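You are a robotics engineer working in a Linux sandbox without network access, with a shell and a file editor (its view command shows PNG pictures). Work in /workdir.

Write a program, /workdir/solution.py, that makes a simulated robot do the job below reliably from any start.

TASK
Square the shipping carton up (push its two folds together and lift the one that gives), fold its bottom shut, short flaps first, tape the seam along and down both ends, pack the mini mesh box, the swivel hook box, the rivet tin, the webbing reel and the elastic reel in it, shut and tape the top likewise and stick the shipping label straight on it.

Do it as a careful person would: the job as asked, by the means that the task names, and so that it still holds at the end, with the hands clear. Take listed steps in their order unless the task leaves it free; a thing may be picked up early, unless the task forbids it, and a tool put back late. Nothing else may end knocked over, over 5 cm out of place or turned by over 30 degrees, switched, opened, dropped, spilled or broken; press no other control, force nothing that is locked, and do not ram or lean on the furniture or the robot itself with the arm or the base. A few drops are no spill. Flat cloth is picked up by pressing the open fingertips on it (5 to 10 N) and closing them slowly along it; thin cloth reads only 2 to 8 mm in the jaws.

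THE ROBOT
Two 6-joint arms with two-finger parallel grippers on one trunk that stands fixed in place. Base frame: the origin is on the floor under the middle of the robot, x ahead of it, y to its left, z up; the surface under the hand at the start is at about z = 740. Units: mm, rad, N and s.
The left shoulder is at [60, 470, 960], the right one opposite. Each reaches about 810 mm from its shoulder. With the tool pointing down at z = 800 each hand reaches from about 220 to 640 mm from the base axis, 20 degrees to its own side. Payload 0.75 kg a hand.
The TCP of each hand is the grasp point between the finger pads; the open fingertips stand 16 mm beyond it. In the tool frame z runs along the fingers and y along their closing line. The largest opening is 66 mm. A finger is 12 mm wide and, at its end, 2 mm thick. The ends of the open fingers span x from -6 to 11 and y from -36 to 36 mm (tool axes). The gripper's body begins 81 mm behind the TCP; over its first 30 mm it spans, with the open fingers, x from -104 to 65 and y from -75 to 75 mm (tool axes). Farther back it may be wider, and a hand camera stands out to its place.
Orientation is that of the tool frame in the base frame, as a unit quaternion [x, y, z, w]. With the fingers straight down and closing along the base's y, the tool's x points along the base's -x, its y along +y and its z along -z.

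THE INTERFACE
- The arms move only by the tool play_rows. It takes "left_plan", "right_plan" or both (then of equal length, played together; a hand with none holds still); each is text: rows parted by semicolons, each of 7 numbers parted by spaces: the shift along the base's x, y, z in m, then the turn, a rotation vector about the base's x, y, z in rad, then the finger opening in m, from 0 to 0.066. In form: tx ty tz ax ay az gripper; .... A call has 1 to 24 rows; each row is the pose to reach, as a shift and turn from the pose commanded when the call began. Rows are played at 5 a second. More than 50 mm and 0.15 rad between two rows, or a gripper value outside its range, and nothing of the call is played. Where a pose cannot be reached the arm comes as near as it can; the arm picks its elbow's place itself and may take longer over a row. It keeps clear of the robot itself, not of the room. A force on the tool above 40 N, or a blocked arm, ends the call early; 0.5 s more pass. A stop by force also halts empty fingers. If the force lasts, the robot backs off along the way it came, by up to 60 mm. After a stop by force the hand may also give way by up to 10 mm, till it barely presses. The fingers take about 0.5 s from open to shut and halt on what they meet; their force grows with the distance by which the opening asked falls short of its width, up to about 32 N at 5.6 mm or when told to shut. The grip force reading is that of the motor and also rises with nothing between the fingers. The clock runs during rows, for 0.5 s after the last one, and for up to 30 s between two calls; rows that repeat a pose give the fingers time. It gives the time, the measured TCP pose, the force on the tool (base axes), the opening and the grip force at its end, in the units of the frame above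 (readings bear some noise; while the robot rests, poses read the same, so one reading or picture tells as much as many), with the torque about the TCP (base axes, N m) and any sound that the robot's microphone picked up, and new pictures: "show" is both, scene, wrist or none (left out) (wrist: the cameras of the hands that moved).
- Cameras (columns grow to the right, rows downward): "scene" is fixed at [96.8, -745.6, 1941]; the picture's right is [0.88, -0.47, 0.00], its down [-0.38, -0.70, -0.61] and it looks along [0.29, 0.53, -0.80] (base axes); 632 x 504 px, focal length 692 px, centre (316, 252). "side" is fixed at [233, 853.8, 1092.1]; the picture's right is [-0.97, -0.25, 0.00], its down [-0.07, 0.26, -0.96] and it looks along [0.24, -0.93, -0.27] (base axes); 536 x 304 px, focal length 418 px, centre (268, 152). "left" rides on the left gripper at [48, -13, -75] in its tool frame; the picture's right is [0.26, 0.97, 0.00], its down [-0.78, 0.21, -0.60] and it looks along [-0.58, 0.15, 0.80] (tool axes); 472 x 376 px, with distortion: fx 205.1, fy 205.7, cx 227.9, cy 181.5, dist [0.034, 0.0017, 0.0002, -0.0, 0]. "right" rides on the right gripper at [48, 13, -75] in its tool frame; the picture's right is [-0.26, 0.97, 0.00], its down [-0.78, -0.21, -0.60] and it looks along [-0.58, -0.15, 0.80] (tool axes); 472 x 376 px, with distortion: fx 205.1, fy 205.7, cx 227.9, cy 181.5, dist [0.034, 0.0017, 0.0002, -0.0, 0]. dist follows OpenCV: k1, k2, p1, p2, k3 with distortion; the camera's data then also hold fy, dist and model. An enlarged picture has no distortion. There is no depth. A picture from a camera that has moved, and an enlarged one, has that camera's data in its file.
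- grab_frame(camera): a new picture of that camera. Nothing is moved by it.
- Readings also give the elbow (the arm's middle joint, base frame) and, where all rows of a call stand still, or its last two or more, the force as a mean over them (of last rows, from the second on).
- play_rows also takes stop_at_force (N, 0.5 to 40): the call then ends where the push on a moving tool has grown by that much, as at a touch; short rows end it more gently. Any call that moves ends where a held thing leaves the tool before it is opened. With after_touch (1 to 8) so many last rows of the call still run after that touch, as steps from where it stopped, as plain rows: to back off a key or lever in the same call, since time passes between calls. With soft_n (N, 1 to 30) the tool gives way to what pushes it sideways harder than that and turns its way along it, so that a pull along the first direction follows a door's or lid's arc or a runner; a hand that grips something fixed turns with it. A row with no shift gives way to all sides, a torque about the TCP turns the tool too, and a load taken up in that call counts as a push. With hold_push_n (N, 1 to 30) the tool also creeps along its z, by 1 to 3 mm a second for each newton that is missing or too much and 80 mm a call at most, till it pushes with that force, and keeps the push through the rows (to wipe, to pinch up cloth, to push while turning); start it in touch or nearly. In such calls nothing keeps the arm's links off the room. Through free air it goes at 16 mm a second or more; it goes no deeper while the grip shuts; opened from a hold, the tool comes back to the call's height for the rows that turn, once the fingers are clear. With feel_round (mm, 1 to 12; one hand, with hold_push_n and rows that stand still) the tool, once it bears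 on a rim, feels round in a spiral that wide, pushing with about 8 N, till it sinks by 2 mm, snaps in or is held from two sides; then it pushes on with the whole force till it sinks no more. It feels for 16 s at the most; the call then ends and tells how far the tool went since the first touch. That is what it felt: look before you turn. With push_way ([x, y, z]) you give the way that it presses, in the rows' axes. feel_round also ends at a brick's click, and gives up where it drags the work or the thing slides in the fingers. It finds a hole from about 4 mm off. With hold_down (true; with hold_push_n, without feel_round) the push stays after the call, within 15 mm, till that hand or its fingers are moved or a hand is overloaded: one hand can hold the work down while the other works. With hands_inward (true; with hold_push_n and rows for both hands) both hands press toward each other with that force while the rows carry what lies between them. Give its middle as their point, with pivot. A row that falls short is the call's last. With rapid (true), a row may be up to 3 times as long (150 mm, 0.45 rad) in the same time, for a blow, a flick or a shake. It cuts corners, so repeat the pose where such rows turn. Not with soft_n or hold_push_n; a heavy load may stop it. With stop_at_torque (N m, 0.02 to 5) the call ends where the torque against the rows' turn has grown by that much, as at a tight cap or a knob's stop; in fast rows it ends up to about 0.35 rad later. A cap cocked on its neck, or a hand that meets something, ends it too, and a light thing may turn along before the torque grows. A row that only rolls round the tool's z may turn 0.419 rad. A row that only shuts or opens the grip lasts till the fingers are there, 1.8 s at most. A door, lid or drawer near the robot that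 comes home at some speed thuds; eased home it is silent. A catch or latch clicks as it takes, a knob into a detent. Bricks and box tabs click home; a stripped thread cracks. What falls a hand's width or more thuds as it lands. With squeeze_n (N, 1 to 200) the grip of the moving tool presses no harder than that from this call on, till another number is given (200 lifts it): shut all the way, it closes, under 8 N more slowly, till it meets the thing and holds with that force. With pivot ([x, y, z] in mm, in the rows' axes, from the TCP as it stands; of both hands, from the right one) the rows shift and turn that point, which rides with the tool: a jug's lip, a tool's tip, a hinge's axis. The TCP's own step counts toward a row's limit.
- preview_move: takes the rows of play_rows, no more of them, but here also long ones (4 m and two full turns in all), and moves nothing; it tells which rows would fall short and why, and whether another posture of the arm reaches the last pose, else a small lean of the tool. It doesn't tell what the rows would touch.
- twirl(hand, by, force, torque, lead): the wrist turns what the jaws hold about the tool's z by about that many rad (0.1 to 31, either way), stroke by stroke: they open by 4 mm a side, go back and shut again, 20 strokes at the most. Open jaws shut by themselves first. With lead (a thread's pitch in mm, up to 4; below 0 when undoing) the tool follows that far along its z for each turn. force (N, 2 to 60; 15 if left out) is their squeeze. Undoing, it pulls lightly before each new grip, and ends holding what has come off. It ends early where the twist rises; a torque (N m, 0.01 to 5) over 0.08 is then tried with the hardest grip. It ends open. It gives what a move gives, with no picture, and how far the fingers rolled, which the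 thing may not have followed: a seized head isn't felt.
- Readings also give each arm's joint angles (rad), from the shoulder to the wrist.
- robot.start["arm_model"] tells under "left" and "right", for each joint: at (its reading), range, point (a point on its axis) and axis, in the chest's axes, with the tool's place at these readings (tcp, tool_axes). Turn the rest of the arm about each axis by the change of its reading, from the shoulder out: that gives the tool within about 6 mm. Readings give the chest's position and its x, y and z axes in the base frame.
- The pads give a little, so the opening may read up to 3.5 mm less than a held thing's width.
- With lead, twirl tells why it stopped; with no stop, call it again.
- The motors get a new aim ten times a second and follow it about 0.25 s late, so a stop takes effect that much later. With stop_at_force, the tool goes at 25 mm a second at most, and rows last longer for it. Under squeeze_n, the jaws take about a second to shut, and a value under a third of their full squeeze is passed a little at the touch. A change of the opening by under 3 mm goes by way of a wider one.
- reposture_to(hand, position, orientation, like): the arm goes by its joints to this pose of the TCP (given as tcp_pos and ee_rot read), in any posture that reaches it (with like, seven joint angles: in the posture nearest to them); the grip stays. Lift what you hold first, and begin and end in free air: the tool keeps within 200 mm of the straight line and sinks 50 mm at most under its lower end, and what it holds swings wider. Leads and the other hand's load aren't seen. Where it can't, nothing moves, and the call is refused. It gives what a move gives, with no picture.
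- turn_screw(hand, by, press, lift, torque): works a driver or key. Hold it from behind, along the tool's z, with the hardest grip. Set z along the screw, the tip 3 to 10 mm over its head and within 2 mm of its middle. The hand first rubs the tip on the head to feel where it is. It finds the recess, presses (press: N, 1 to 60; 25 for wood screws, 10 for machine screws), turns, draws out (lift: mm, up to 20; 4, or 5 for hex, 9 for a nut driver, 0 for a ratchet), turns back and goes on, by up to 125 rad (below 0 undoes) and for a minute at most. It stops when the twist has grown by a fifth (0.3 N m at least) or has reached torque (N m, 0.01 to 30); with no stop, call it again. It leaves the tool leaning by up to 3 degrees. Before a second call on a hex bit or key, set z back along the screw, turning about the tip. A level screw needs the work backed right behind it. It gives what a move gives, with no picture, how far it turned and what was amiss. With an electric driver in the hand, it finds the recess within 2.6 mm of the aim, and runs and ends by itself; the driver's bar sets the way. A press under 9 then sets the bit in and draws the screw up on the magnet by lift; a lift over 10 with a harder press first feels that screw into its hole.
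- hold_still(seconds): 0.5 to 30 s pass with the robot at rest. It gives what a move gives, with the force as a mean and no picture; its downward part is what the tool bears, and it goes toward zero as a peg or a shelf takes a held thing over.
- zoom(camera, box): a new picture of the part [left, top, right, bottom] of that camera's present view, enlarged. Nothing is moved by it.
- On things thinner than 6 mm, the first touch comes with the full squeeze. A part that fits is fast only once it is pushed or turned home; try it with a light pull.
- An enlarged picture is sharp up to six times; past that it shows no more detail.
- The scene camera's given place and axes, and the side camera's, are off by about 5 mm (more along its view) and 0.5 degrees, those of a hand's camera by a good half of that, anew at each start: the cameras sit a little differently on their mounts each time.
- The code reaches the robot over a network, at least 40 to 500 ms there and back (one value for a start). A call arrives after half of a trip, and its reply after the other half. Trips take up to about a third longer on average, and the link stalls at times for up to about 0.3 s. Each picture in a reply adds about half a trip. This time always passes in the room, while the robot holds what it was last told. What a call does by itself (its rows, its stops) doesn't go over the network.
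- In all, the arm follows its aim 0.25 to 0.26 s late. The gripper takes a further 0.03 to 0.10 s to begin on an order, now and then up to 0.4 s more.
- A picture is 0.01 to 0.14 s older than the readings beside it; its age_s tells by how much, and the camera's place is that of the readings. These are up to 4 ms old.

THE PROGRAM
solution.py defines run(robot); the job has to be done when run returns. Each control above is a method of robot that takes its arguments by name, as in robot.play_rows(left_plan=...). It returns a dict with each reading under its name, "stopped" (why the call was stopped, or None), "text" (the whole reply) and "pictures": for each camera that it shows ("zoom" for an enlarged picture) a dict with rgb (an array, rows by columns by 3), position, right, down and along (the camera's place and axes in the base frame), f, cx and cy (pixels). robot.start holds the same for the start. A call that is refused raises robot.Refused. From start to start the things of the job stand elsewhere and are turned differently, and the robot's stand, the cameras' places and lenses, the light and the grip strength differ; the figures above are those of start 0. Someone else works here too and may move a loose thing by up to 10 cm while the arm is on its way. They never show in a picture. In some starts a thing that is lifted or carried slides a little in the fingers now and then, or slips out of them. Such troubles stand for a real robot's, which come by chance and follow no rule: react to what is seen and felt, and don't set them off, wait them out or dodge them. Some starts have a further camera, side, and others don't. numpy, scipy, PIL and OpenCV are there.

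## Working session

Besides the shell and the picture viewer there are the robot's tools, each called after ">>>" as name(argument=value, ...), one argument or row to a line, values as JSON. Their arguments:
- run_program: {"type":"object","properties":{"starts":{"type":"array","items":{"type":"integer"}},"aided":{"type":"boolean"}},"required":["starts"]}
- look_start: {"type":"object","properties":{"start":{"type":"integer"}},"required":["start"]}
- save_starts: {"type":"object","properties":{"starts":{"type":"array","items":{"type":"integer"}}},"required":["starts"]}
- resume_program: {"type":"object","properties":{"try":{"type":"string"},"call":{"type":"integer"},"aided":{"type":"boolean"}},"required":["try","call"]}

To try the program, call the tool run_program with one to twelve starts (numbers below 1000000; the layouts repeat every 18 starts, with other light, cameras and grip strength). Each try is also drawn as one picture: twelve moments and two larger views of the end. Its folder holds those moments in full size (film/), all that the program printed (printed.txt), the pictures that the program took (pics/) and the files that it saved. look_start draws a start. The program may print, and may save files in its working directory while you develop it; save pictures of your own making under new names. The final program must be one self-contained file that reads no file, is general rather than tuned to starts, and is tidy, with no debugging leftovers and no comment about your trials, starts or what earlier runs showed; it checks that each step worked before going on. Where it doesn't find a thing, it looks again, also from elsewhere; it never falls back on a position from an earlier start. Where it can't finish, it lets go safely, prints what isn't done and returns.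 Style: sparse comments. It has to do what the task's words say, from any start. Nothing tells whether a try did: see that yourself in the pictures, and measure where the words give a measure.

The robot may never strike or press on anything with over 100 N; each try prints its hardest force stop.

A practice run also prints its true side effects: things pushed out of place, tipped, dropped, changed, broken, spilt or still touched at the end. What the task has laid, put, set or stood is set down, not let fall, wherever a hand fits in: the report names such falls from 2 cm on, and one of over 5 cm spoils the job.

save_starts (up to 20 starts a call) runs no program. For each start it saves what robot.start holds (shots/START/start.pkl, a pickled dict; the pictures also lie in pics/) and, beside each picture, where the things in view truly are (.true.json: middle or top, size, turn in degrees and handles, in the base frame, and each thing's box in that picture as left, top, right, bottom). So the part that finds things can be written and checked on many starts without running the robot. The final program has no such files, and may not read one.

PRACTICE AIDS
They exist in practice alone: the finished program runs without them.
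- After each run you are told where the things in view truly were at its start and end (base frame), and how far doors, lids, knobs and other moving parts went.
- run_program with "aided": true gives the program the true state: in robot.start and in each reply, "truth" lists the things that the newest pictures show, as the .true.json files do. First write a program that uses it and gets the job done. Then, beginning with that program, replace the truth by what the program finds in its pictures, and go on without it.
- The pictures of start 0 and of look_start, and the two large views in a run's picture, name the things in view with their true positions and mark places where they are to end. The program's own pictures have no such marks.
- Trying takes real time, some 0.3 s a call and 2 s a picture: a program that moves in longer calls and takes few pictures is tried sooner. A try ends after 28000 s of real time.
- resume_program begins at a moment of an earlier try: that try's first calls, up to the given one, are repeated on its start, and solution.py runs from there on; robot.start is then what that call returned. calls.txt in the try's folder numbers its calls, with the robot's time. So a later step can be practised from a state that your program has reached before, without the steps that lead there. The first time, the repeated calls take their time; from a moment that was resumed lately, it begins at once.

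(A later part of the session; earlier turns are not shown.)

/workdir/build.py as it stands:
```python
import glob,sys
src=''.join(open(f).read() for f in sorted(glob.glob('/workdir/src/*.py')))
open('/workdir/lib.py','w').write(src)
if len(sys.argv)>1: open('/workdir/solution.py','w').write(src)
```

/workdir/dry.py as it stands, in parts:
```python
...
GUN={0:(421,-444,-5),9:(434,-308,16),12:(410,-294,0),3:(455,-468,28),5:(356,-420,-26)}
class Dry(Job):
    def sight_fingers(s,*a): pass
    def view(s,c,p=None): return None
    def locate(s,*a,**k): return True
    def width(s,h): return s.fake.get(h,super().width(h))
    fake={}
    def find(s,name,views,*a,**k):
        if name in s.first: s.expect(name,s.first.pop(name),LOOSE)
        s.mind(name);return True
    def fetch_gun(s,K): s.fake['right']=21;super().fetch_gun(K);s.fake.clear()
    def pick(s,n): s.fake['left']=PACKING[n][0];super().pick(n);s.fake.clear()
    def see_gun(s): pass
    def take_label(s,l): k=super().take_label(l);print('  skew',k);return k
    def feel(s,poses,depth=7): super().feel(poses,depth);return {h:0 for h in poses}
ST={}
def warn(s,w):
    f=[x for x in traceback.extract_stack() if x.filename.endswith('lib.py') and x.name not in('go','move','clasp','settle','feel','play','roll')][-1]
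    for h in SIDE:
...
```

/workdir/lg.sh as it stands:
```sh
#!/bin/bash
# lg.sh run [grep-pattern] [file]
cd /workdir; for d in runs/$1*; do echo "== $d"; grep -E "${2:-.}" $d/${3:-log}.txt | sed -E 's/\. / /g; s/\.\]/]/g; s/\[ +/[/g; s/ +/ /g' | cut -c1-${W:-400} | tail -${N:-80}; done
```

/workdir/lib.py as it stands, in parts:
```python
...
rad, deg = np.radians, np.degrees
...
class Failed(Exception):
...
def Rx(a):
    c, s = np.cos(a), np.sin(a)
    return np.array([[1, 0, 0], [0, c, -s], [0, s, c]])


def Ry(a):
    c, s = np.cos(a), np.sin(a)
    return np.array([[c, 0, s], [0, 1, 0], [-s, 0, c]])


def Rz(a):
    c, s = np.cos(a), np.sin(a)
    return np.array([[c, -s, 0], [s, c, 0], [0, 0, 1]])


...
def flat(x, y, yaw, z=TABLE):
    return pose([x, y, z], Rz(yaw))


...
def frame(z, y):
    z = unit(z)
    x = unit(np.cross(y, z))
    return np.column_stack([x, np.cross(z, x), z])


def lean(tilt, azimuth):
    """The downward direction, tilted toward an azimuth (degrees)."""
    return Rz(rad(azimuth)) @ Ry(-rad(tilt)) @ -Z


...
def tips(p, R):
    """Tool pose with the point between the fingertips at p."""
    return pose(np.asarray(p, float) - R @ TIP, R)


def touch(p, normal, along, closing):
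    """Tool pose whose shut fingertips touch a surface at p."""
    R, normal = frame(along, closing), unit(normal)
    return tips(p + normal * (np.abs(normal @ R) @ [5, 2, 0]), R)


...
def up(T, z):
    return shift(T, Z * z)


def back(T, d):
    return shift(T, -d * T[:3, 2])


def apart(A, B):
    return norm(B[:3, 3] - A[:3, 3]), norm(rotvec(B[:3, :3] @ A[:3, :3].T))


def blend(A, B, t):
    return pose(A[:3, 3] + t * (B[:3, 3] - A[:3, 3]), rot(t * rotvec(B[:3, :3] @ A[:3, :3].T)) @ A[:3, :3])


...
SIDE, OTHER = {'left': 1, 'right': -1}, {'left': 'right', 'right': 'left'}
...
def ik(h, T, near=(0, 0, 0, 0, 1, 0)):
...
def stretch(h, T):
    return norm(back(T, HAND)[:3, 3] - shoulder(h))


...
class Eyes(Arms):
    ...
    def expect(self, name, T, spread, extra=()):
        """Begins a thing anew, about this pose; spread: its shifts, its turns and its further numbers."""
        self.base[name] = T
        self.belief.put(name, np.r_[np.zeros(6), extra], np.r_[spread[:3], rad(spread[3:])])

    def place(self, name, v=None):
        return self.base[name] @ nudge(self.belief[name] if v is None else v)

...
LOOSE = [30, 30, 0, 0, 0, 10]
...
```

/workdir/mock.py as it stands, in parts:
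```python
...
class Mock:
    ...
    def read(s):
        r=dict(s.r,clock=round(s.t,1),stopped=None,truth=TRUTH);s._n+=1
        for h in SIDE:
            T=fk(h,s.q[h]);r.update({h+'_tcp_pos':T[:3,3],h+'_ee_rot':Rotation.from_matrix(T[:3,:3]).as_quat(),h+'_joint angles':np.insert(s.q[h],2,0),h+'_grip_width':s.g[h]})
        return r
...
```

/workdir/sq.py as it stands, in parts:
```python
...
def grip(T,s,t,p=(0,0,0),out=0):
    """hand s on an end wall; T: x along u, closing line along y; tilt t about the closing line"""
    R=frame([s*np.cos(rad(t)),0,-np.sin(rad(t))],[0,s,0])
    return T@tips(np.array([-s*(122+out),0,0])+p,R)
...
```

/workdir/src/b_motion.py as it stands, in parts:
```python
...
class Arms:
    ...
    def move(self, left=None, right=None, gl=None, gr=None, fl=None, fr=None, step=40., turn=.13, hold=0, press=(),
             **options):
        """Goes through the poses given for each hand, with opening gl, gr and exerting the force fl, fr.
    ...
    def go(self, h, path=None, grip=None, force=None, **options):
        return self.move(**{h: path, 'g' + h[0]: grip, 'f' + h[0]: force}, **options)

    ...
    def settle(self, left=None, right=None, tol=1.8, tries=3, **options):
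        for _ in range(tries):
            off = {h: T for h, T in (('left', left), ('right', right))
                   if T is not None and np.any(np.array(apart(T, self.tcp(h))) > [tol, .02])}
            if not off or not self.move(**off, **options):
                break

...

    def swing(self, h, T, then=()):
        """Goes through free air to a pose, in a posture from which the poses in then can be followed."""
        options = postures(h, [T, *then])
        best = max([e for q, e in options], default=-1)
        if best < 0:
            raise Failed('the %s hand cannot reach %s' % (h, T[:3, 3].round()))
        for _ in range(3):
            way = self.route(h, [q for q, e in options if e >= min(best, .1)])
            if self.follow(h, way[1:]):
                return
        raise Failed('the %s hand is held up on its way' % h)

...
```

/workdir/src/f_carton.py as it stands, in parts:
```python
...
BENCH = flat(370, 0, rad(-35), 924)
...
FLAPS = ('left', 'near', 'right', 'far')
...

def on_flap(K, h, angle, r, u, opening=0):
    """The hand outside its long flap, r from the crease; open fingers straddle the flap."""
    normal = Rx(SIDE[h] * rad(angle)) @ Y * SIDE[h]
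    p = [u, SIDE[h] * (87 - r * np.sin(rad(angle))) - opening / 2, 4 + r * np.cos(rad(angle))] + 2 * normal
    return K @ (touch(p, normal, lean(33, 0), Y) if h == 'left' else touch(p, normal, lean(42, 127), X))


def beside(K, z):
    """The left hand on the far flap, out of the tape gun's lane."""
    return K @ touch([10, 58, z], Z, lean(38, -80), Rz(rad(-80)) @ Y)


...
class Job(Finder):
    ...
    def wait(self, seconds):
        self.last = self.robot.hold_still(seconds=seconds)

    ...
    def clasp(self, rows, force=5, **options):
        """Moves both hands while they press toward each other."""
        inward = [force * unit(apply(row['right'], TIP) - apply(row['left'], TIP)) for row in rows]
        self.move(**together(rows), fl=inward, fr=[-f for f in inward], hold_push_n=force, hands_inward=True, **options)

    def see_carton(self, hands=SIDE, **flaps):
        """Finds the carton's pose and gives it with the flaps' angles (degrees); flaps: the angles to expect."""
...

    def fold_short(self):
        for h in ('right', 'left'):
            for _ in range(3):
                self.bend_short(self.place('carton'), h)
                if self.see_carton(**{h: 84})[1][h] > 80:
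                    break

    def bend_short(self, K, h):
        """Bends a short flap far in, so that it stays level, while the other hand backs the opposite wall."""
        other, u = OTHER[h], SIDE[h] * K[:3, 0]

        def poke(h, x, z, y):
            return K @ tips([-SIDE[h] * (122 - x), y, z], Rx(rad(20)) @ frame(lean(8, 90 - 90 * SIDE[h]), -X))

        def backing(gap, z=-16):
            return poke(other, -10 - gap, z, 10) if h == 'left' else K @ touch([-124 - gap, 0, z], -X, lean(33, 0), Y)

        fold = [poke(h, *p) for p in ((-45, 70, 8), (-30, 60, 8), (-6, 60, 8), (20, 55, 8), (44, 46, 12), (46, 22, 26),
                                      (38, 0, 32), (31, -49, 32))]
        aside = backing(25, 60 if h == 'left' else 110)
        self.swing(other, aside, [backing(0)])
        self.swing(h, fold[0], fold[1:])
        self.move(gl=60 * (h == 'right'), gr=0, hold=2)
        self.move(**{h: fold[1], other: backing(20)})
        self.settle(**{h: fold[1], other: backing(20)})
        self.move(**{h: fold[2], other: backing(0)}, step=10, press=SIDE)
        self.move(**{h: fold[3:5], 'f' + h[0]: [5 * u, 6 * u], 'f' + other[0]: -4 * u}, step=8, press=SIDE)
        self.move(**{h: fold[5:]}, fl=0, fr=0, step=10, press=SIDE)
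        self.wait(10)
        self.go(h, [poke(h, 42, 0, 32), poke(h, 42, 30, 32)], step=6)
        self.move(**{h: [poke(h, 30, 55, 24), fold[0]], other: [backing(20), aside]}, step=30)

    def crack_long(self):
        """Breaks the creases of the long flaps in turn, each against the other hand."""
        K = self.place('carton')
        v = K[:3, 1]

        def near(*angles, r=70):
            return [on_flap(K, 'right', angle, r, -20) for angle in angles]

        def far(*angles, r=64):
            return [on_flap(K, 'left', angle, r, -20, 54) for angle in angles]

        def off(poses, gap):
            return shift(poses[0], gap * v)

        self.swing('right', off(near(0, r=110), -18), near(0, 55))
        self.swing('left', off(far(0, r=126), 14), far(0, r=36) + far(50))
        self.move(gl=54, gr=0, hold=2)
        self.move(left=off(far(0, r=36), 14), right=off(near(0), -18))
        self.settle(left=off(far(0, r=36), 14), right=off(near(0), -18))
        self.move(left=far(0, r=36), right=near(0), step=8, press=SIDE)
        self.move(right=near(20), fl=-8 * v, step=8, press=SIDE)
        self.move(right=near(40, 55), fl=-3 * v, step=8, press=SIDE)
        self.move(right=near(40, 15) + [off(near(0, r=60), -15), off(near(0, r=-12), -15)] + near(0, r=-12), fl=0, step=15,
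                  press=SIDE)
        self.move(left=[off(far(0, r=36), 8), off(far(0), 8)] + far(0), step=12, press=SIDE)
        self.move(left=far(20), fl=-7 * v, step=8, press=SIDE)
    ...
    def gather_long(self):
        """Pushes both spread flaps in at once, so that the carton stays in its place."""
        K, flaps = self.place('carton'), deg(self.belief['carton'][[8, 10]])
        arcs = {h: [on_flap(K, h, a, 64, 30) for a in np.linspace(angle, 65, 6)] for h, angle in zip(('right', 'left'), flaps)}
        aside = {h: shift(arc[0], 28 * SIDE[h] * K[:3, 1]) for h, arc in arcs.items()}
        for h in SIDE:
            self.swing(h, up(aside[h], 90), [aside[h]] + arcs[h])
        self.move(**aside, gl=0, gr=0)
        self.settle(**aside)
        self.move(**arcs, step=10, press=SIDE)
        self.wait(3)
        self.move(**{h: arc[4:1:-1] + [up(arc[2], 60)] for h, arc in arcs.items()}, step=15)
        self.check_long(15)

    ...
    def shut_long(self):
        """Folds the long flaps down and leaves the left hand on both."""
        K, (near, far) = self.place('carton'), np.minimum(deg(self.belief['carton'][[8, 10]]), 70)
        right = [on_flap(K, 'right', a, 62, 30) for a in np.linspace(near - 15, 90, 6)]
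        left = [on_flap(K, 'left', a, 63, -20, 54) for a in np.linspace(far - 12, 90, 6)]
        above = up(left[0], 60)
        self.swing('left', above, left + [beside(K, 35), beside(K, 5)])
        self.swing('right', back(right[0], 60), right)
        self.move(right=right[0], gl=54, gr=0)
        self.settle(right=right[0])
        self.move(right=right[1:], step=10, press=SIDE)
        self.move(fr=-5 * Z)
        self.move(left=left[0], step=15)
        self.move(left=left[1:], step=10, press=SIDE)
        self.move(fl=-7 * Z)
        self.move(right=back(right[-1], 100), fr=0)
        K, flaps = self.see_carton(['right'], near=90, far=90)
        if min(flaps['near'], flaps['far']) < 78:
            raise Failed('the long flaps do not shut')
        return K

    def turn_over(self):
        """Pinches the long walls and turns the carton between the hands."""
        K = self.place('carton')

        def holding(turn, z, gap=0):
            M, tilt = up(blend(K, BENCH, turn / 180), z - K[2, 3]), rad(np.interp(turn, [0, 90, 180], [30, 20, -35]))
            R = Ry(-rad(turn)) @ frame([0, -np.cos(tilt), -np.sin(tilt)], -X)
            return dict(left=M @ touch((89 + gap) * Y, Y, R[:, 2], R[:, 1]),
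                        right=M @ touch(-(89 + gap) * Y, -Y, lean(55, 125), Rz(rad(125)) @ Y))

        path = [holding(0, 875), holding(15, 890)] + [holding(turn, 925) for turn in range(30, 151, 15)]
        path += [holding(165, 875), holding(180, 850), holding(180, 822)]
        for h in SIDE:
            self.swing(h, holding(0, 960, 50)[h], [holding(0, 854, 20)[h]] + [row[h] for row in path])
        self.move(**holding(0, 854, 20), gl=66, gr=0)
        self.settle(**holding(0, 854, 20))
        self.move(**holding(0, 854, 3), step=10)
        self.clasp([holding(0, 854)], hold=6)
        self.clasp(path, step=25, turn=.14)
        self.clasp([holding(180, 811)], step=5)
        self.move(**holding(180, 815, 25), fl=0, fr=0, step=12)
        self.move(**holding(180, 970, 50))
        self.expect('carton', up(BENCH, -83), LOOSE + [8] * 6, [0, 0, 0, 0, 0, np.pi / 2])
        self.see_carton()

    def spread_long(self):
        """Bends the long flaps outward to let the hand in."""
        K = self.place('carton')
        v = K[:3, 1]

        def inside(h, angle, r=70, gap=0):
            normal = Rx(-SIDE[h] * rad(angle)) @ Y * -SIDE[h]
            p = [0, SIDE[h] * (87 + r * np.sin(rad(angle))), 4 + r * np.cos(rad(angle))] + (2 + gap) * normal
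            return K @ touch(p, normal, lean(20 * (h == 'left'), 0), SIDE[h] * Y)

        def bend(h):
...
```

```bash
cd /workdir && python3 - <<'E'
s=open('src/b_motion.py').read()
s=s.replace('''    def swing(self, h, T, then=()):
        """Goes through free air to a pose, in a posture from which the poses in then can be followed."""
''','''    def swing(self, h, T, then=(), grip=None):
        """Goes through free air to a pose, in a posture from which the poses in then can be followed."""
        if grip is not None and grip != self.grip[h]:
            self.go(h, grip=grip)
''')
open('src/b_motion.py','w').write(s)
s=open('src/f_carton.py').read()
a=s.index("    def fold_short(self):");b=s.index("    def crack_long(self):")
s=s[:a]+'''    def fold_short(self):
        """Bends both short flaps far in, so that they stay level when let go."""
        flaps = self.centre_carton()[1]
        for _ in range(4):
            for h in ('right', 'left'):
                if flaps[h] < 15:
                    self.crack_short(self.place('carton'), h)
            K = self.place('carton')
            ways = {h: [poke(K, h, *p) for p in ((-20, 70, 8), (25, 62, 10), (46, 30, 22), (42, 0, 32), (31, -49, 32))] for h in SIDE}
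            for h, way in ways.items():
                self.swing(h, way[0], way[1:], 0)
            self.settle(**{h: way[0] for h, way in ways.items()})
            self.move(**ways, step=10, press=SIDE)
            self.wait(10)
            self.move(**{h: [poke(K, h, 42, z, 32) for z in (0, 30)] for h in SIDE}, step=6)
            self.move(**{h: [poke(K, h, 30, 55, 24), poke(K, h, -35, 65, 8)] for h in SIDE}, step=30)
            self.see_carton(left=84, right=84)
            flaps = self.centre_carton()[1]
            if min(flaps['left'], flaps['right']) > 79:
                return
        raise Failed('the short flaps do not stay down')

    def crack_short(self, K, h):
        """Breaks a short flap's crease while the other hand backs the opposite wall."""
        other, u = OTHER[h], SIDE[h] * K[:3, 0]

        def backing(gap, z=-16):
            return poke(K, other, -10 - gap, z, 10) if h == 'left' else K @ touch([-124 - gap, 0, z], -X, lean(33, 0), Y)

        fold = [poke(K, h, x, z, 8) for x, z in ((-40, 65), (-25, 60), (-6, 60), (20, 55), (44, 42), (56, 16))]
        self.swing(other, backing(30, 50), [backing(0)], 60 * (h == 'right'))
        self.swing(h, fold[0], fold[1:], 0)
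        self.move(**{h: fold[1], other: backing(20)})
        self.settle(**{h: fold[1], other: backing(20)})
        self.move(**{h: fold[2], other: backing(0)}, step=10, press=SIDE)
        self.move(**{h: fold[3:5], 'f' + h[0]: [5 * u, 6 * u], 'f' + other[0]: -4 * u}, step=8, press=SIDE)
        self.move(**{h: fold[5]}, fl=0, fr=0, step=10, press=SIDE)
        self.move(**{h: fold[4::-2], other: [backing(20), backing(30, 50)]}, step=20)

'''+s[b:]
s=s.replace('''def on_flap(''','''def poke(K, h, x, z, y):
    """The shut hand at its short flap, x inward of the crease, leaning clear of the long flaps."""
    return K @ tips([-SIDE[h] * (122 - x), y, z], Rx(rad(20)) @ frame(lean(8, 90 - 90 * SIDE[h]), -X))


def on_walls(M, turn=0, gap=0):
    """The hands on the long walls at M; the left one turns the carton about the right one's fingertips."""
    tilt = rad(np.interp(turn, [0, 90, 180], [30, 20, -35]))
    R = Ry(-rad(turn)) @ frame([0, -np.cos(tilt), -np.sin(tilt)], -X)
    return dict(left=M @ touch((89 + gap) * Y, Y, R[:, 2], R[:, 1]),
                right=M @ touch(-(89 + gap) * Y, -Y, lean(55, 125), Rz(rad(125)) @ Y))


def on_flap(''')
a=s.index("    def turn_over(self):");b=s.index("    def spread_long(self):")
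s=s[:a]+'''    def carry_carton(self, stops):
        """Pinches the long walls and takes the carton to the bench through these stops (turn, height)."""
        K = self.place('carton')

        def holding(i, z=0, gap=0):
            M = blend(K, BENCH, np.clip((i - 1) / (len(stops) - 3), 0, 1))
            return on_walls(up(M, stops[i][1] + z - M[2, 3]), stops[i][0], gap)

        last = len(stops) - 1
        path = [holding(i) for i in range(len(stops))]
        for h in SIDE:
            self.swing(h, holding(0, 105, 50)[h], [holding(0, 0, 20)[h]] + [row[h] for row in path], 66 * (h == 'left'))
        self.move(**holding(0, 0, 20))
        self.settle(**holding(0, 0, 20))
        self.move(**holding(0, 0, 3), step=10)
        self.clasp(path[:1], hold=6)
        self.clasp(path[1:last], step=25, turn=.14)
        self.clasp(path[last:], step=5)
        self.move(**holding(last, 4, 25), fl=0, fr=0, step=12)
        self.move(**holding(last, 150, 50))

    def centre_carton(self):
        """Puts the carton back on the bench where it has strayed; gives what see_carton gives."""
        K, flaps = self.place('carton'), deg(self.belief['carton'][7:])
        home, z = up(BENCH, K[2, 3] - BENCH[2, 3]), K[2, 3] - 55
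        if np.all(np.array(apart(K, home)) < [22, .13]) or min(flaps) < -15:
            return K, dict(zip(FLAPS, flaps))
        self.carry_carton([(0, z + lift) for lift in (0, 8, 8, 8, 8, -3)])
        self.expect('carton', home, LOOSE + [8] * 6, self.belief['carton'][6:])
        return self.see_carton()

    def turn_over(self):
        self.carry_carton([(0, 854), (0, 875), (15, 890), *((turn, 925) for turn in range(30, 151, 15)), (165, 875), (180, 850),
                           (180, 822), (180, 811)])
        self.expect('carton', up(BENCH, -83), LOOSE + [8] * 6, [0, 0, 0, 0, 0, np.pi / 2])
        self.see_carton()

'''+s[b:]
s=s.replace('''        """Bends the long flaps outward to let the hand in."""
        K = self.place('carton')''','''        """Bends the long flaps outward to let the hand in."""
        K = self.centre_carton()[0]''')
s=s.replace("self.swing('right', off(near(0, r=110), -18), near(0, 55))","self.swing('right', off(near(0, r=110), -18), near(0, 55), 0)")
s=s.replace("far(0, r=36) + far(50))\n        self.move(gl=54, gr=0, hold=2)\n","far(0, r=36) + far(50), 54)\n")
s=s.replace("[aside[h]] + arcs[h])\n        self.move(**aside, gl=0, gr=0)","[aside[h]] + arcs[h], 0)\n        self.move(**aside)")
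s=s.replace("[beside(K, 35), beside(K, 5)])\n        self.swing('right', back(right[0], 60), right)\n        self.move(right=right[0], gl=54, gr=0)","[beside(K, 35), beside(K, 5)], 54)\n        self.swing('right', back(right[0], 60), right, 0)\n        self.move(right=right[0])")
s=s.replace("K, (near, far) = self.place('carton'), np.minimum(deg(self.belief['carton'][[8, 10]]), 70)","K, flaps = self.centre_carton()\n        near, far = min(flaps['near'], 70), min(flaps['far'], 70)")
open('src/f_carton.py','w').write(s)
s=open('dry.py').read()
s=s.replace("    def see_gun(s): pass\n","    def see_gun(s): pass\n    def centre_carton(s):\n        T=s.place('carton');s.n=getattr(s,'n',0)+1\n        if OFF: s.expect('carton',T@flat(*np.multiply(OFF[s.n%len(OFF)],[1,1,rad(1)]),0),LOOSE+[8]*6,s.belief['carton'][6:])\n        return super().centre_carton()\n")
s=s.replace("class Dry","OFF=eval(os.environ.get('OFF','[]'))\nclass Dry")
open('dry.py','w').write(s)
E
python3 dry.py 0; OFF="[(40,10,12),(-30,30,-15),(10,-40,10)]" python3 dry.py 0 | cut -c1-900
```

```text
  skew 10
  stretch {('r', 'crack_short', 1305): 576, ('r', 'crack_short', 1310): 579, ('r', 'swing', 439): 575, ('r', 'fold_short', 1285): 575, ('r', 'fold_short', 1288): 577, ('r', 'look', 908): 577, ('r', 'stroke', 1535): 585, ('r', 'stroke', 1536): 582, ('r', 'stroke', 1537): 579, ('l', 'carry_carton', 1398): 575}
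0 t 1154 calls 488 tray [0. 0.]
0 folding the short bottom flaps FAILED the left hand cannot reach [483. 143. 979.] [43, 1275, 24, 1409, 1393, 443]
  stretch {}
0 t 217 calls 93 tray 
```

```bash
cd /workdir && cat > /tmp/t2.py <<'E'
import sys,pickle,glob;sys.path.insert(0,'/workdir')
from lib import *
np.set_printoptions(precision=2,suppress=True,linewidth=200)
for d in [(0,0,0),(40,10,12),(-30,30,-15),(10,-40,10),(0,0,12),(0,0,-20),(40,0,0)]:
  K=BENCH@flat(d[0],d[1],rad(d[2]),0)
  print(d,[ (h,ik(h,T),round(stretch(h,T))) for z,g in((50,50),(-55,0)) for h,T in on_walls(up(K,z),0,g).items() if h=='left'])
for t in range(0,181,30): print(t,ik('left',on_walls(BENCH,t)['left']))
E
python3 /tmp/t2.py
```

```text
(0, 0, 0) [('left', array([0.38, 0.73, 1.06, 1.01, 1.66, 1.27]), 551), ('left', array([0.47, 0.84, 1.22, 1.05, 1.44, 1.08]), 529)]
(40, 10, 12) [('left', array([0.36, 0.62, 1.25, 1.06, 1.45, 1.29]), 524), ('left', array([0.46, 0.79, 1.33, 1.14, 1.26, 1.11]), 511)]
(-30, 30, -15) [('left', None, 608), ('left', array([0.45, 1.02, 0.85, 0.93, 1.76, 1.09]), 574)]
(10, -40, 10) [('left', array([0.45, 0.53, 1.41, 1.08, 1.38, 1.25]), 497), ('left', array([0.55, 0.71, 1.48, 1.18, 1.19, 1.06]), 486)]
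(0, 0, 12) [('left', array([0.36, 0.49, 1.49, 1.07, 1.41, 1.2 ]), 484), ('left', array([0.47, 0.67, 1.56, 1.18, 1.21, 1.  ]), 470)]
(0, 0, -20) [('left', None, 656), ('left', None, 622)]
(40, 0, 0) [('left', array([0.4 , 0.93, 0.67, 1.03, 1.74, 1.43]), 589), ('left', array([0.48, 1.  , 0.9 , 1.04, 1.51, 1.22]), 568)]
0 [0.47 0.75 1.19 1.03 1.5  1.18]
30 [0.45 0.64 1.48 1.26 1.3  0.5 ]
60 [ 0.43  0.66  1.62  1.53  1.31 -0.2 ]
90 [ 0.42  0.76  1.6   1.68  1.46 -0.8 ]
120 [ 0.42  0.95  1.2   1.49  1.71 -1.11]
150 [ 0.45  0.96  0.95  1.22  1.76 -1.45]
180 [ 0.5   0.72  1.18  0.96  1.48 -1.9 ]
```

```bash
cd /workdir && python3 - <<'E'
s=open('src/f_carton.py').read()
s=s.replace('''def on_walls(M, turn=0, gap=0):''','''def on_walls(M, turn, tilt, gap):''')
s=s.replace('''    tilt = rad(np.interp(turn, [0, 90, 180], [30, 20, -35]))
    R = Ry(-rad(turn)) @ frame([0, -np.cos(tilt), -np.sin(tilt)], -X)
''','''    R = Ry(-rad(turn)) @ frame(lean(90 - tilt, -90), -X)
''')
s=s.replace('''            return on_walls(up(M, stops[i][1] + z - M[2, 3]), stops[i][0], gap)
''','''            return on_walls(up(M, stops[i][1] + z - M[2, 3]), stops[i][0], np.interp(stops[i][0], [0, 90, 180], tilts), gap)
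''')
s=s.replace("def carry_carton(self, stops):","def carry_carton(self, stops, tilts):")
s=s.replace("holding(0, 105, 50)[h]","holding(0, 50, 40)[h]")
s=s.replace("(0, 8, 8, 8, 8, -3)])","(0, 8, 8, 8, 8, -3)], [48] * 3)")
s=s.replace("(180, 822), (180, 811)])","(180, 822), (180, 811)], [30, 20, -35])")
s=s.replace("holding(last, 150, 50)","holding(last, 100, 45)")
s=s.replace('''    def turn_over(self):
''','''    def turn_over(self):
        self.centre_carton()
''')
open('src/f_carton.py','w').write(s)
E
OFF="[(40,10,12),(-30,30,-15),(10,-40,10),(0,0,-22),(45,0,0)]" python3 dry.py 0 | cut -c1-900
```

```text
0 folding the short bottom flaps FAILED the right hand finds no free way [43, 1274, 24, 1408, 1392, 445, 433]
  stretch {('l', 'swing', 439): 585}
0 t 225 calls 96 tray 
```

```bash
cd /workdir && cat > /tmp/t2.py <<'E'
import sys,pickle,glob;sys.path.insert(0,'/workdir')
from lib import *
np.set_printoptions(precision=2,suppress=True,linewidth=200)
for d in [(0,0,0),(40,10,12),(-30,30,-15),(10,-40,10),(0,0,12),(0,0,-20),(40,0,0)]:
  K=BENCH@flat(d[0],d[1],rad(d[2]),0)
  print(d,[ (ik(h,T),round(stretch(h,T))) for z,g in((0,40),(-55,0),(-113,0)) for h,T in on_walls(up(K,z),0,48,g).items() if h=='right'])
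E
python3 /tmp/t2.py
```

```text
(0, 0, 0) [(array([ 0.67,  0.07,  2.26,  1.46,  0.7 , -2.05]), 312), (array([ 0.71,  0.31,  2.15,  1.65,  0.68, -2.26]), 339), (array([ 0.71,  0.48,  2.15,  1.86,  0.71, -2.53]), 338)]
(40, 10, 12) [(array([ 0.45,  0.26,  1.98,  1.18,  1.04, -2.05]), 381), (array([ 0.52,  0.45,  1.88,  1.27,  0.96, -2.14]), 403), (array([ 0.52,  0.6 ,  1.89,  1.38,  0.92, -2.32]), 402)]
(-30, 30, -15) [(array([ 1.03,  0.07,  2.25, -1.1 , -0.26,  0.92]), 314), (array([ 0.99,  0.31,  2.14, -0.83, -0.36,  0.61]), 341), (array([ 0.99,  0.48,  2.15, -0.58, -0.49,  0.33]), 340)]
(10, -40, 10) [(array([ 0.48,  0.08,  2.24,  1.26,  0.97, -2.12]), 317), (array([ 0.55,  0.3 ,  2.16,  1.4 ,  0.88, -2.28]), 338), (array([ 0.55,  0.47,  2.16,  1.55,  0.87, -2.51]), 337)]
(0, 0, 12) [(array([ 0.54,  0.19,  2.09,  1.24,  0.96, -2.06]), 355), (array([ 0.6 ,  0.4 ,  1.99,  1.36,  0.89, -2.18]), 378), (array([ 0.6 ,  0.55,  1.99,  1.49,  0.86, -2.38]), 377)]
(0, 0, -20) [(array([ 1.02, -0.01,  2.36, -0.82, -0.23,  0.69]), 284), (array([ 0.97,  0.24,  2.27, -0.6 , -0.37,  0.42]), 309), (array([ 0.97,  0.43,  2.27, -0.41, -0.54,  0.21]), 307)]
(40, 0, 0) [(array([ 0.55,  0.1 ,  2.2 ,  1.38,  0.79, -2.05]), 326), (array([ 0.59,  0.33,  2.1 ,  1.54,  0.75, -2.23]), 352), (array([ 0.59,  0.5 ,  2.11,  1.72,  0.76, -2.47]), 351)]
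```

```bash
cd /workdir && python3 - <<'E'
s=open('src/f_carton.py').read()
a=s.index("def on_walls(");b=s.index("def on_flap(")
s=s[:a]+'''def on_walls(M, turn, gap, steep):
    """The hands on the long walls at M; the left one turns the carton about the right one's fingertips."""
    R = Ry(-rad(turn)) @ frame(lean(42 if steep else np.interp(turn, [0, 90, 180], [60, 70, 125]), -90), -X)
    tilt, azimuth = (38, 112) if steep else (55, 125)
    return dict(left=M @ touch((89 + gap) * Y, Y, R[:, 2], R[:, 1]),
                right=M @ touch(-(89 + gap) * Y, -Y, lean(tilt, azimuth), Rz(rad(azimuth)) @ Y))


'''+s[b:]
s=s.replace("np.interp(stops[i][0], [0, 90, 180], tilts), gap)","gap, not stops[-1][0])")
s=s.replace("def carry_carton(self, stops, tilts):","def carry_carton(self, stops):")
s=s.replace(", [48] * 3)",")").replace(", [30, 20, -35])",")")
open('src/f_carton.py','w').write(s)
E
OFF="[(40,10,12),(-30,30,-15),(10,-40,10),(0,0,-22),(45,0,0)]" python3 dry.py 0 | cut -c1-900
```

```text
0 taping the bottom FAILED the left hand cannot reach [492.  79. 929.] [43, 1462, 1362, 24, 1409, 1393, 443]
  stretch {('l', 'swing', 439): 585, ('l', 'carry_carton', 1394): 577, ('r', 'crack_short', 1305): 576, ('r', 'crack_short', 1310): 579, ('r', 'swing', 439): 575, ('r', 'fold_short', 1285): 575, ('r', 'fold_short', 1288): 577, ('r', 'look', 908): 577}
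0 t 413 calls 177 tray 
```

```bash
cd /workdir && python3 - <<'E'
s=open('src/f_carton.py').read()
s=s.replace('''    R = Ry(-rad(turn)) @ frame(lean(42 if steep else np.interp(turn, [0, 90, 180], [60, 70, 125]), -90), -X)
''','''    along = lean(48, -60) if steep else lean(np.interp(turn, [0, 90, 180], [60, 70, 125]), -90)
    R = Ry(-rad(turn)) @ frame(along, np.cross(Y, along) if steep else -X)
''')
open('src/f_carton.py','w').write(s)
E
OFF="[(40,10,12),(-30,30,-15),(10,-40,10),(0,0,-22),(45,0,0)]" python3 dry.py 0 | cut -c1-900;  OFF="[(0,0,-20),(-40,0,15),(20,30,-10)]" python3 dry.py 0 | cut -c1-300
```

```text
0 folding the short top flaps FAILED the left hand cannot reach [257. 168. 906.] [43, 1280, 1304, 443]
  stretch {('r', 'crack_short', 1306): 576, ('r', 'crack_short', 1311): 579, ('r', 'swing', 439): 575, ('r', 'fold_short', 1286): 575, ('r', 'fold_short', 1289): 577, ('r', 'look', 908): 577, ('r', 'stroke', 1537): 585, ('r', 'stroke', 1538): 582, ('r', 'stroke', 1539): 579, ('l', 'carry_carton', 1399): 575}
0 t 966 calls 414 tray [-19. 125.]
  ! centre_carton:1410 carry_carton:1395 {'rease': 5} [1.11, 0.17, 2.15, -0.42, 0.18, 0.51]
0 spreading the long top flaps FAILED the right hand cannot reach [306. -88. 850.] [43, 1423, 24, 1410, 1394, 443]
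  stretch {('r', 'crack_short', 1306): 576, ('r', 'crack_short', 1311): 579, ('r', 'swing', 439): 575, ('r', 'fold_short', 1286): 575, ('r', 'fold_short', 1289): 577, ('r', 'look', 908): 577, ('r', 'stroke', 1537): 585, ('r', 'stroke', 1538): 582, ('r', 'stroke', 1539): 579, ('l', 'carry_carton', 13
0 t 684 calls 287 tray 
```

>>> run_program(
  starts=[0,13,16],
  aided=true,
)

```text
start 0: the program ran to its end; ended at 278 s after 144 calls; force stops 0; side effects: picking tray was pushed out of place; picture: runs/084_start0/film.png
truly, at the start (base frame, mm): shipping carton middle [445.0, -60.0, 742.0], turned -84.0 degrees; mini mesh box middle [599.0, 242.0, 762.0], turned -106.0 degrees; shipping carton inside top [400.0, -65.0, 828.0], turned -84.0 degrees; swivel hook box middle [529.0, 308.0, 757.0], turned -106.0 degrees; rivet tin middle [502.0, 210.0, 756.0], turned -106.0 degrees; webbing reel middle [447.0, 337.0, 759.0], turned -106.0 degrees; elastic reel middle [420.0, 240.0, 765.0], turned -106.0 degrees; shipping label middle [636.0, -415.0, 815.0], turned -95.0 degrees; shipping carton left bottom flap middle [351.0, -35.0, 749.0], turned to 0.0 degrees (shut 90.0, open 0.0); shipping carton front bottom flap middle [351.0, -70.0, 742.0], turned to 0.0 degrees (shut 90.0, open 0.0); shipping carton left wall middle [441.0, -25.0, 749.0], turned to 2.0 degrees (shut 90.0, open 0.0); picking tray middle [512.0, 266.0, 746.0], turned -106.0 degrees; shipping carton back bottom flap middle [370.0, -239.0, 752.0], turned to 0.0 degrees (shut 90.0, open 0.0); shipping carton back wall middle [463.0, -229.0, 752.0], turned to 178.0 degrees (shut 90.0, open 0.0); shipping carton left top flap middle [530.0, -15.0, 749.0], turned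 to 0.0 degrees (shut 90.0, open 0.0); shipping carton right bottom flap middle [378.0, -274.0, 745.0], turned to -0.0 degrees (shut 90.0, open 0.0)
truly, at the end (base frame, mm): shipping carton middle [314.0, -61.0, 876.0], turned -38.0 degrees; mini mesh box middle [576.0, 362.0, 762.0], turned -106.0 degrees; shipping carton inside top [368.0, 7.0, 921.0], turned -38.0 degrees; swivel hook box middle [507.0, 428.0, 757.0], turned -106.0 degrees; rivet tin middle [479.0, 330.0, 756.0], turned -106.0 degrees; webbing reel middle [425.0, 457.0, 759.0], turned -106.0 degrees; elastic reel middle [397.0, 361.0, 765.0], turned -106.0 degrees; shipping label middle [636.0, -415.0, 815.0], turned -95.0 degrees; shipping carton front bottom flap middle [315.0, -61.0, 970.0], turned to 0.2 degrees (shut 90.0, open 0.0); shipping carton right bottom flap middle [460.0, -64.0, 966.0], turned to -0.0 degrees (shut 90.0, open 0.0); shipping carton left bottom flap middle [267.0, 85.0, 966.0], turned to 0.0 degrees (shut 90.0, open 0.0); shipping carton back bottom flap middle [412.0, 82.0, 970.0], turned to 0.0 degrees (shut 90.0, open 0.0); shipping carton right wall middle [460.0, -64.0, 876.0], turned to 93.6 degrees (shut 90.0, open 0.0); shipping carton left wall middle [267.0, 85.0, 876.0], turned to 93.6 degrees (shut 90.0, open 0.0); shipping carton back wall middle [412.0, 82.0, 876.0], turned to 86.4 degrees (shut 90.0, open 0.0); shipping carton front top flap middle [314.0, -61.0, 783.0], turned to -0.1 degrees (shut 90.0, open 0.0)
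truly, parts that move: shipping carton left bottom flap turns from 90 (shut) to 0 (open) degrees: 0 at the start, 0 to 0 on the way, 0 at the end; shipping carton front bottom flap turns from 90 (shut) to 0 (open) degrees: 0 at the start, 0 to 0.2 on the way, 0.2 at the end; shipping carton left wall turns from 90 (shut) to 0 (open) degrees: 2 at the start, 2 to 135.1 on the way, 93.6 at the end; shipping carton back bottom flap turns from 90 (shut) to 0 (open) degrees: 0 at the start, 0 to 0 on the way, 0 at the end; shipping carton back wall turns from 90 (shut) to 0 (open) degrees: 178 at the start, 45 to 178 on the way, 86.4 at the end; shipping carton left top flap turns from 90 (shut) to 0 (open) degrees: 0 at the start, 0 to 0 on the way, 0 at the end; shipping carton right bottom flap turns from 90 (shut) to 0 (open) degrees: -0 at the start, -0 to -0 on the way, -0 at the end; shipping carton front top flap turns from 90 (shut) to 0 (open) degrees: 0 at the start, -0.1 to 0.1 on the way, -0.1 at the end

start 13: the program ran to its end; ended at 463 s after 285 calls; force stops 0; side effects: order carton back bottom is still touched; tape gun is still touched; picture: runs/084_start13/film.png
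truly, at the start (base frame, mm): shipping carton middle [465.0, 38.0, 742.0], turned -100.0 degrees; mini mesh box middle [406.0, 343.0, 762.0], turned 97.0 degrees; shipping carton inside top [421.0, 46.0, 828.0], turned -100.0 degrees; swivel hook box middle [496.0, 309.0, 757.0], turned 97.0 degrees; rivet tin middle [484.0, 410.0, 756.0], turned 97.0 degrees; webbing reel middle [583.0, 314.0, 759.0], turned 97.0 degrees; elastic reel middle [571.0, 413.0, 765.0], turned 97.0 degrees; shipping label middle [672.0, -316.0, 815.0], turned -122.0 degrees; picking tray middle [496.0, 354.0, 746.0], turned 97.0 degrees; shipping carton back bottom flap middle [342.0, -112.0, 752.0], turned to 0.0 degrees (shut 90.0, open 0.0); shipping carton front bottom flap middle [373.0, 55.0, 742.0], turned to 0.0 degrees (shut 90.0, open 0.0); shipping carton back wall middle [435.0, -129.0, 752.0], turned to 178.0 degrees (shut 90.0, open 0.0); shipping carton left bottom flap middle [383.0, 89.0, 749.0], turned to 0.0 degrees (shut 90.0, open 0.0); shipping carton left wall middle [471.0, 73.0, 749.0], turned to 2.0 degrees (shut 90.0, open 0.0); shipping carton left top flap middle [560.0, 57.0, 749.0], turned to 0.0 degrees (shut 90.0, open 0.0); shipping carton back top flap middle [527.0, -146.0, 752.0], turned to 0.0 degrees (shut 90.0, open 0.0)
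truly, at the end (base frame, mm): shipping carton middle [308.0, -48.0, 876.0], turned -37.0 degrees; mini mesh box middle [387.0, 368.0, 762.0], turned 96.0 degrees; shipping carton inside top [361.0, 21.0, 921.0], turned -37.0 degrees; swivel hook box middle [476.0, 333.0, 757.0], turned 96.0 degrees; rivet tin middle [465.0, 434.0, 756.0], turned 96.0 degrees; webbing reel middle [564.0, 337.0, 759.0], turned 96.0 degrees; elastic reel middle [553.0, 437.0, 765.0], turned 96.0 degrees; shipping label middle [672.0, -316.0, 815.0], turned -122.0 degrees; shipping carton back bottom flap middle [392.0, 52.0, 927.0], turned to 90.3 degrees (shut 90.0, open 0.0); shipping carton back wall middle [419.0, 86.0, 876.0], turned to 92.1 degrees (shut 90.0, open 0.0); blue tape gun middle [238.0, 114.0, 1075.0], turned -37.0 degrees; shipping carton right bottom flap middle [427.0, -28.0, 923.0], turned to 90.0 degrees (shut 90.0, open 0.0); shipping carton left bottom flap middle [300.0, 65.0, 923.0], turned to 90.0 degrees (shut 90.0, open 0.0); shipping carton front bottom flap middle [335.0, -14.0, 927.0], turned to 90.3 degrees (shut 90.0, open 0.0); shipping carton right wall middle [460.0, -55.0, 876.0], turned to 87.9 degrees (shut 90.0, open 0.0); shipping carton left wall middle [267.0, 93.0, 876.0], turned to 87.9 degrees (shut 90.0, open 0.0)
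truly, parts that move: shipping carton back bottom flap turns from 90 (shut) to 0 (open) degrees: 0 at the start, -0.8 to 90.3 on the way, 90.3 at the end; shipping carton front bottom flap turns from 90 (shut) to 0 (open) degrees: 0 at the start, -0.1 to 90.3 on the way, 90.3 at the end; shipping carton back wall turns from 90 (shut) to 0 (open) degrees: 178 at the start, 45 to 178 on the way, 92.1 at the end; shipping carton left bottom flap turns from 90 (shut) to 0 (open) degrees: 0 at the start, 0 to 146.3 on the way, 90 at the end; shipping carton left wall turns from 90 (shut) to 0 (open) degrees: 2 at the start, 2 to 135 on the way, 87.9 at the end; shipping carton left top flap turns from 90 (shut) to 0 (open) degrees: 0 at the start, 0 to 0 on the way, 0 at the end; shipping carton back top flap turns from 90 (shut) to 0 (open) degrees: 0 at the start, 0 to 1.5 on the way, 0.9 at the end; shipping carton front top flap turns from 90 (shut) to 0 (open) degrees: 0 at the start, 0 to 5 on the way, 4.9 at the end

start 16: the program ran to its end; ended at 494 s after 264 calls; force stops 0; side effects: picking tray was pushed out of place; order carton back bottom is still touched; order carton front bottom is still touched; picture: runs/084_start16/film.png
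truly, at the start (base frame, mm): shipping carton middle [477.0, -42.0, 742.0], turned -83.0 degrees; mini mesh box middle [524.0, 330.0, 762.0], turned -2.0 degrees; shipping carton inside top [433.0, -47.0, 828.0], turned -83.0 degrees; swivel hook box middle [476.0, 246.0, 757.0], turned -2.0 degrees; rivet tin middle [578.0, 243.0, 756.0], turned -2.0 degrees; webbing reel middle [468.0, 160.0, 759.0], turned -2.0 degrees; elastic reel middle [568.0, 156.0, 765.0], turned -2.0 degrees; shipping label middle [709.0, -440.0, 815.0], turned -115.0 degrees; picking tray middle [521.0, 240.0, 746.0], turned -2.0 degrees; shipping carton front bottom flap middle [384.0, -53.0, 742.0], turned to 0.0 degrees (shut 90.0, open 0.0); shipping carton left bottom flap middle [384.0, -18.0, 749.0], turned to 0.0 degrees (shut 90.0, open 0.0); shipping carton back bottom flap middle [405.0, -222.0, 752.0], turned to 0.0 degrees (shut 90.0, open 0.0); shipping carton right bottom flap middle [413.0, -256.0, 745.0], turned to -0.0 degrees (shut 90.0, open 0.0); shipping carton left wall middle [473.0, -7.0, 749.0], turned to 2.0 degrees (shut 90.0, open 0.0); shipping carton back wall middle [498.0, -211.0, 752.0], turned to 178.0 degrees (shut 90.0, open 0.0); shipping carton right wall middle [502.0, -246.0, 745.0], turned to 2.0 degrees (shut 90.0, open 0.0)
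truly, at the end (base frame, mm): shipping carton middle [345.0, -22.0, 870.0], turned -15.0 degrees; mini mesh box middle [515.0, 473.0, 762.0], turned -2.0 degrees; shipping carton inside top [364.0, 53.0, 930.0], turned -15.0 degrees; swivel hook box middle [467.0, 390.0, 757.0], turned -2.0 degrees; rivet tin middle [569.0, 386.0, 756.0], turned -2.0 degrees; webbing reel middle [459.0, 303.0, 759.0], turned -2.0 degrees; elastic reel middle [559.0, 300.0, 765.0], turned -2.0 degrees; shipping label middle [709.0, -440.0, 815.0], turned -115.0 degrees; shipping carton front bottom flap middle [343.0, -26.0, 963.0], turned to 16.9 degrees (shut 90.0, open 0.0); shipping carton left bottom flap middle [291.0, 71.0, 933.0], turned to 88.5 degrees (shut 90.0, open 0.0); shipping carton right bottom flap middle [443.0, 32.0, 936.0], turned to 85.9 degrees (shut 90.0, open 0.0); shipping carton back bottom flap middle [388.0, 122.0, 994.0], turned to 4.3 degrees (shut 90.0, open 0.0); shipping carton left wall middle [252.0, 92.0, 885.0], turned to 88.1 degrees (shut 90.0, open 0.0); shipping carton back wall middle [395.0, 142.0, 903.0], turned to 91.9 degrees (shut 90.0, open 0.0); shipping carton right wall middle [487.0, 28.0, 888.0], turned to 88.1 degrees (shut 90.0, open 0.0); shipping carton front top flap middle [352.0, 3.0, 781.0], turned to 12.2 degrees (shut 90.0, open 0.0)
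truly, parts that move: shipping carton front bottom flap turns from 90 (shut) to 0 (open) degrees: 0 at the start, -1.2 to 47.8 on the way, 16.9 at the end; shipping carton left bottom flap turns from 90 (shut) to 0 (open) degrees: 0 at the start, 0 to 146.6 on the way, 88.5 at the end; shipping carton back bottom flap turns from 90 (shut) to 0 (open) degrees: 0 at the start, -1.5 to 36.8 on the way, 4.3 at the end; shipping carton right bottom flap turns from 90 (shut) to 0 (open) degrees: -0 at the start, -0 to 142.3 on the way, 85.9 at the end; shipping carton left wall turns from 90 (shut) to 0 (open) degrees: 2 at the start, 2 to 135 on the way, 88.1 at the end; shipping carton back wall turns from 90 (shut) to 0 (open) degrees: 178 at the start, 45 to 178 on the way, 91.9 at the end; shipping carton right wall turns from 90 (shut) to 0 (open) degrees: 2 at the start, 2 to 135 on the way, 88.1 at the end; shipping carton left top flap turns from 90 (shut) to 0 (open) degrees: 0 at the start, 0 to 0 on the way, 0 at the end
```

```bash
cd /workdir; N=14 W=230 ./lg.sh 084 "MARK ([5-9]|1[0-9])|!!|Fail|Error|STOP"
```

```text
== runs/084_start0
!! discover:951 locate kit left 0.88 at[512 266] err[-0.8 -10 0 ] -0.3
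!! discover:951 locate kit left 0.97 at[512 266] err[-4.5 -9.2 0 ] -0.9
!! discover:951 locate kit left 0.95 at[512 266] err[-4.8 -9.2 0 ] -0.9
!! discover:950 find flat carton left 0.96 at[445 -60] err[-11.1 -12.2 0 ] -0.9
!! discover:951 locate flat carton left 0.96 at[445 -60] err[-10.9 -11.2 0 ] -0.7
== runs/084_start13
MARK 5 t 309.3 real 300 cpu 17 C[306 -49 876] y-37 t90 W=88 LBF=89 RBF=86 
MARK 6 t 361.1 real 351 cpu 20 BBF=16 C[307 -53 876] y-40 t90 W=90 FBF=23 LBF=89 RBF=86 
!! see_carton:1270 find carton right 0.83 at[364 18] err[-1.7 -1.1 0 ] -1.6 v[-2 29 89 89 44 -1] true[2 90 90 90 90 0] CHEAT
!! see_gun:1512 find held gun right 0.57 roller[227 -8 -12] err[9 -14 -5] rot[1 -4 0] H[-212 34 2] a36 CHEAT
!! see_gun:1512 find held gun right FAIL 0.20 roller[167 3 -36] err[2 2 0] rot[0 0 0] H[-205 40 2] a40 CHEAT
!! see_gun:1512 find held gun right FAIL 0.25 roller[140 1 -41] err[-2 -2 1] rot[-1 -0 -0] H[-205 41 0] a40 CHEAT
!! see_gun:1512 find held gun right FAIL 0.29 roller[135 -1 -45] err[-11 -1 2] rot[-0 -0 -3] H[-206 40 1] a40 CHEAT
!! see_gun:1512 find held gun right FAIL 0.29 roller[138 -6 -16] err[-21 8 3] rot[3 2 -6] H[-206 40 1] a40 CHEAT
!! see_gun:1512 find held gun right 0.50 roller[61 9 37] err[9 66 -9] rot[-3 19 2] H[-229 38 -8] a58 CHEAT
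!! see_gun:1512 find held gun right FAIL 0.00 roller[98 -0 17] err[6 -0 -3] rot[-1 0 2] H[-211 40 -1] a40 CHEAT
!! see_gun:1512 find held gun right FAIL 0.25 roller[65 -3 17] err[-1 2 -1] rot[1 -0 -0] H[-210 41 -1] a39 CHEAT
!! see_gun:1512 find held gun right FAIL 0.20 roller[-32 -2 16] err[-8 2 -6] rot[-2 0 -3] H[-209 41 -2] a39 CHEAT
!! see_gun:1512 find held gun right 0.50 roller[-90 -1 16] err[-41 -63 -14] rot[1 -19 -12] H[-208 40 -4] a20 CHEAT
lib.py", line 1465, in seal / lib.py", line 1537, in stroke / lib.py", line 1521, in roll / lib.py", line 382, in go / dj.py", line 63, in move / lib.py", line 366, in move / lib.Failed: the right hand cannot reach [175 166 1124] 
== runs/084_start16
!! discover:951 locate gun right 0.96 at[605 -470] err[8.4 -7 0 ] -1.8
!! discover:951 locate gun right 0.94 at[605 -470] err[7.9 -4 0 ] -1.5
!! discover:951 locate gun right 0.96 at[605 -470] err[8.1 -3.4 0 ] -1.4
!! discover:950 find flat carton left 0.96 at[477 -42] err[-4.1 -9.1 0 ] -0.7
!! discover:951 locate flat carton left 0.96 at[477 -42] err[-3.7 -8.1 0 ] -0.6
MARK 5 t 385.5 real 364 cpu 18 C[310 -49 876] y-37 t90 W=88 LBF=89 RBF=86 
MARK 6 t 450.3 real 430 cpu 21 BBF=16 C[310 -56 876] y-39 t90 W=89 FBF=22 LBF=89 RBF=86 
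!! see_carton:1270 find carton right FAIL 0.46 at[370 61] err[-1.8 -51.7 0 ] -24.0 v[1 88 90 86 90 0] true[2 88 17 86 4 0] CHEAT
lib.py", line 1463, in seal / lib.py", line 1380, in shut_long / lib.Failed: the long flaps do not shut / 
```

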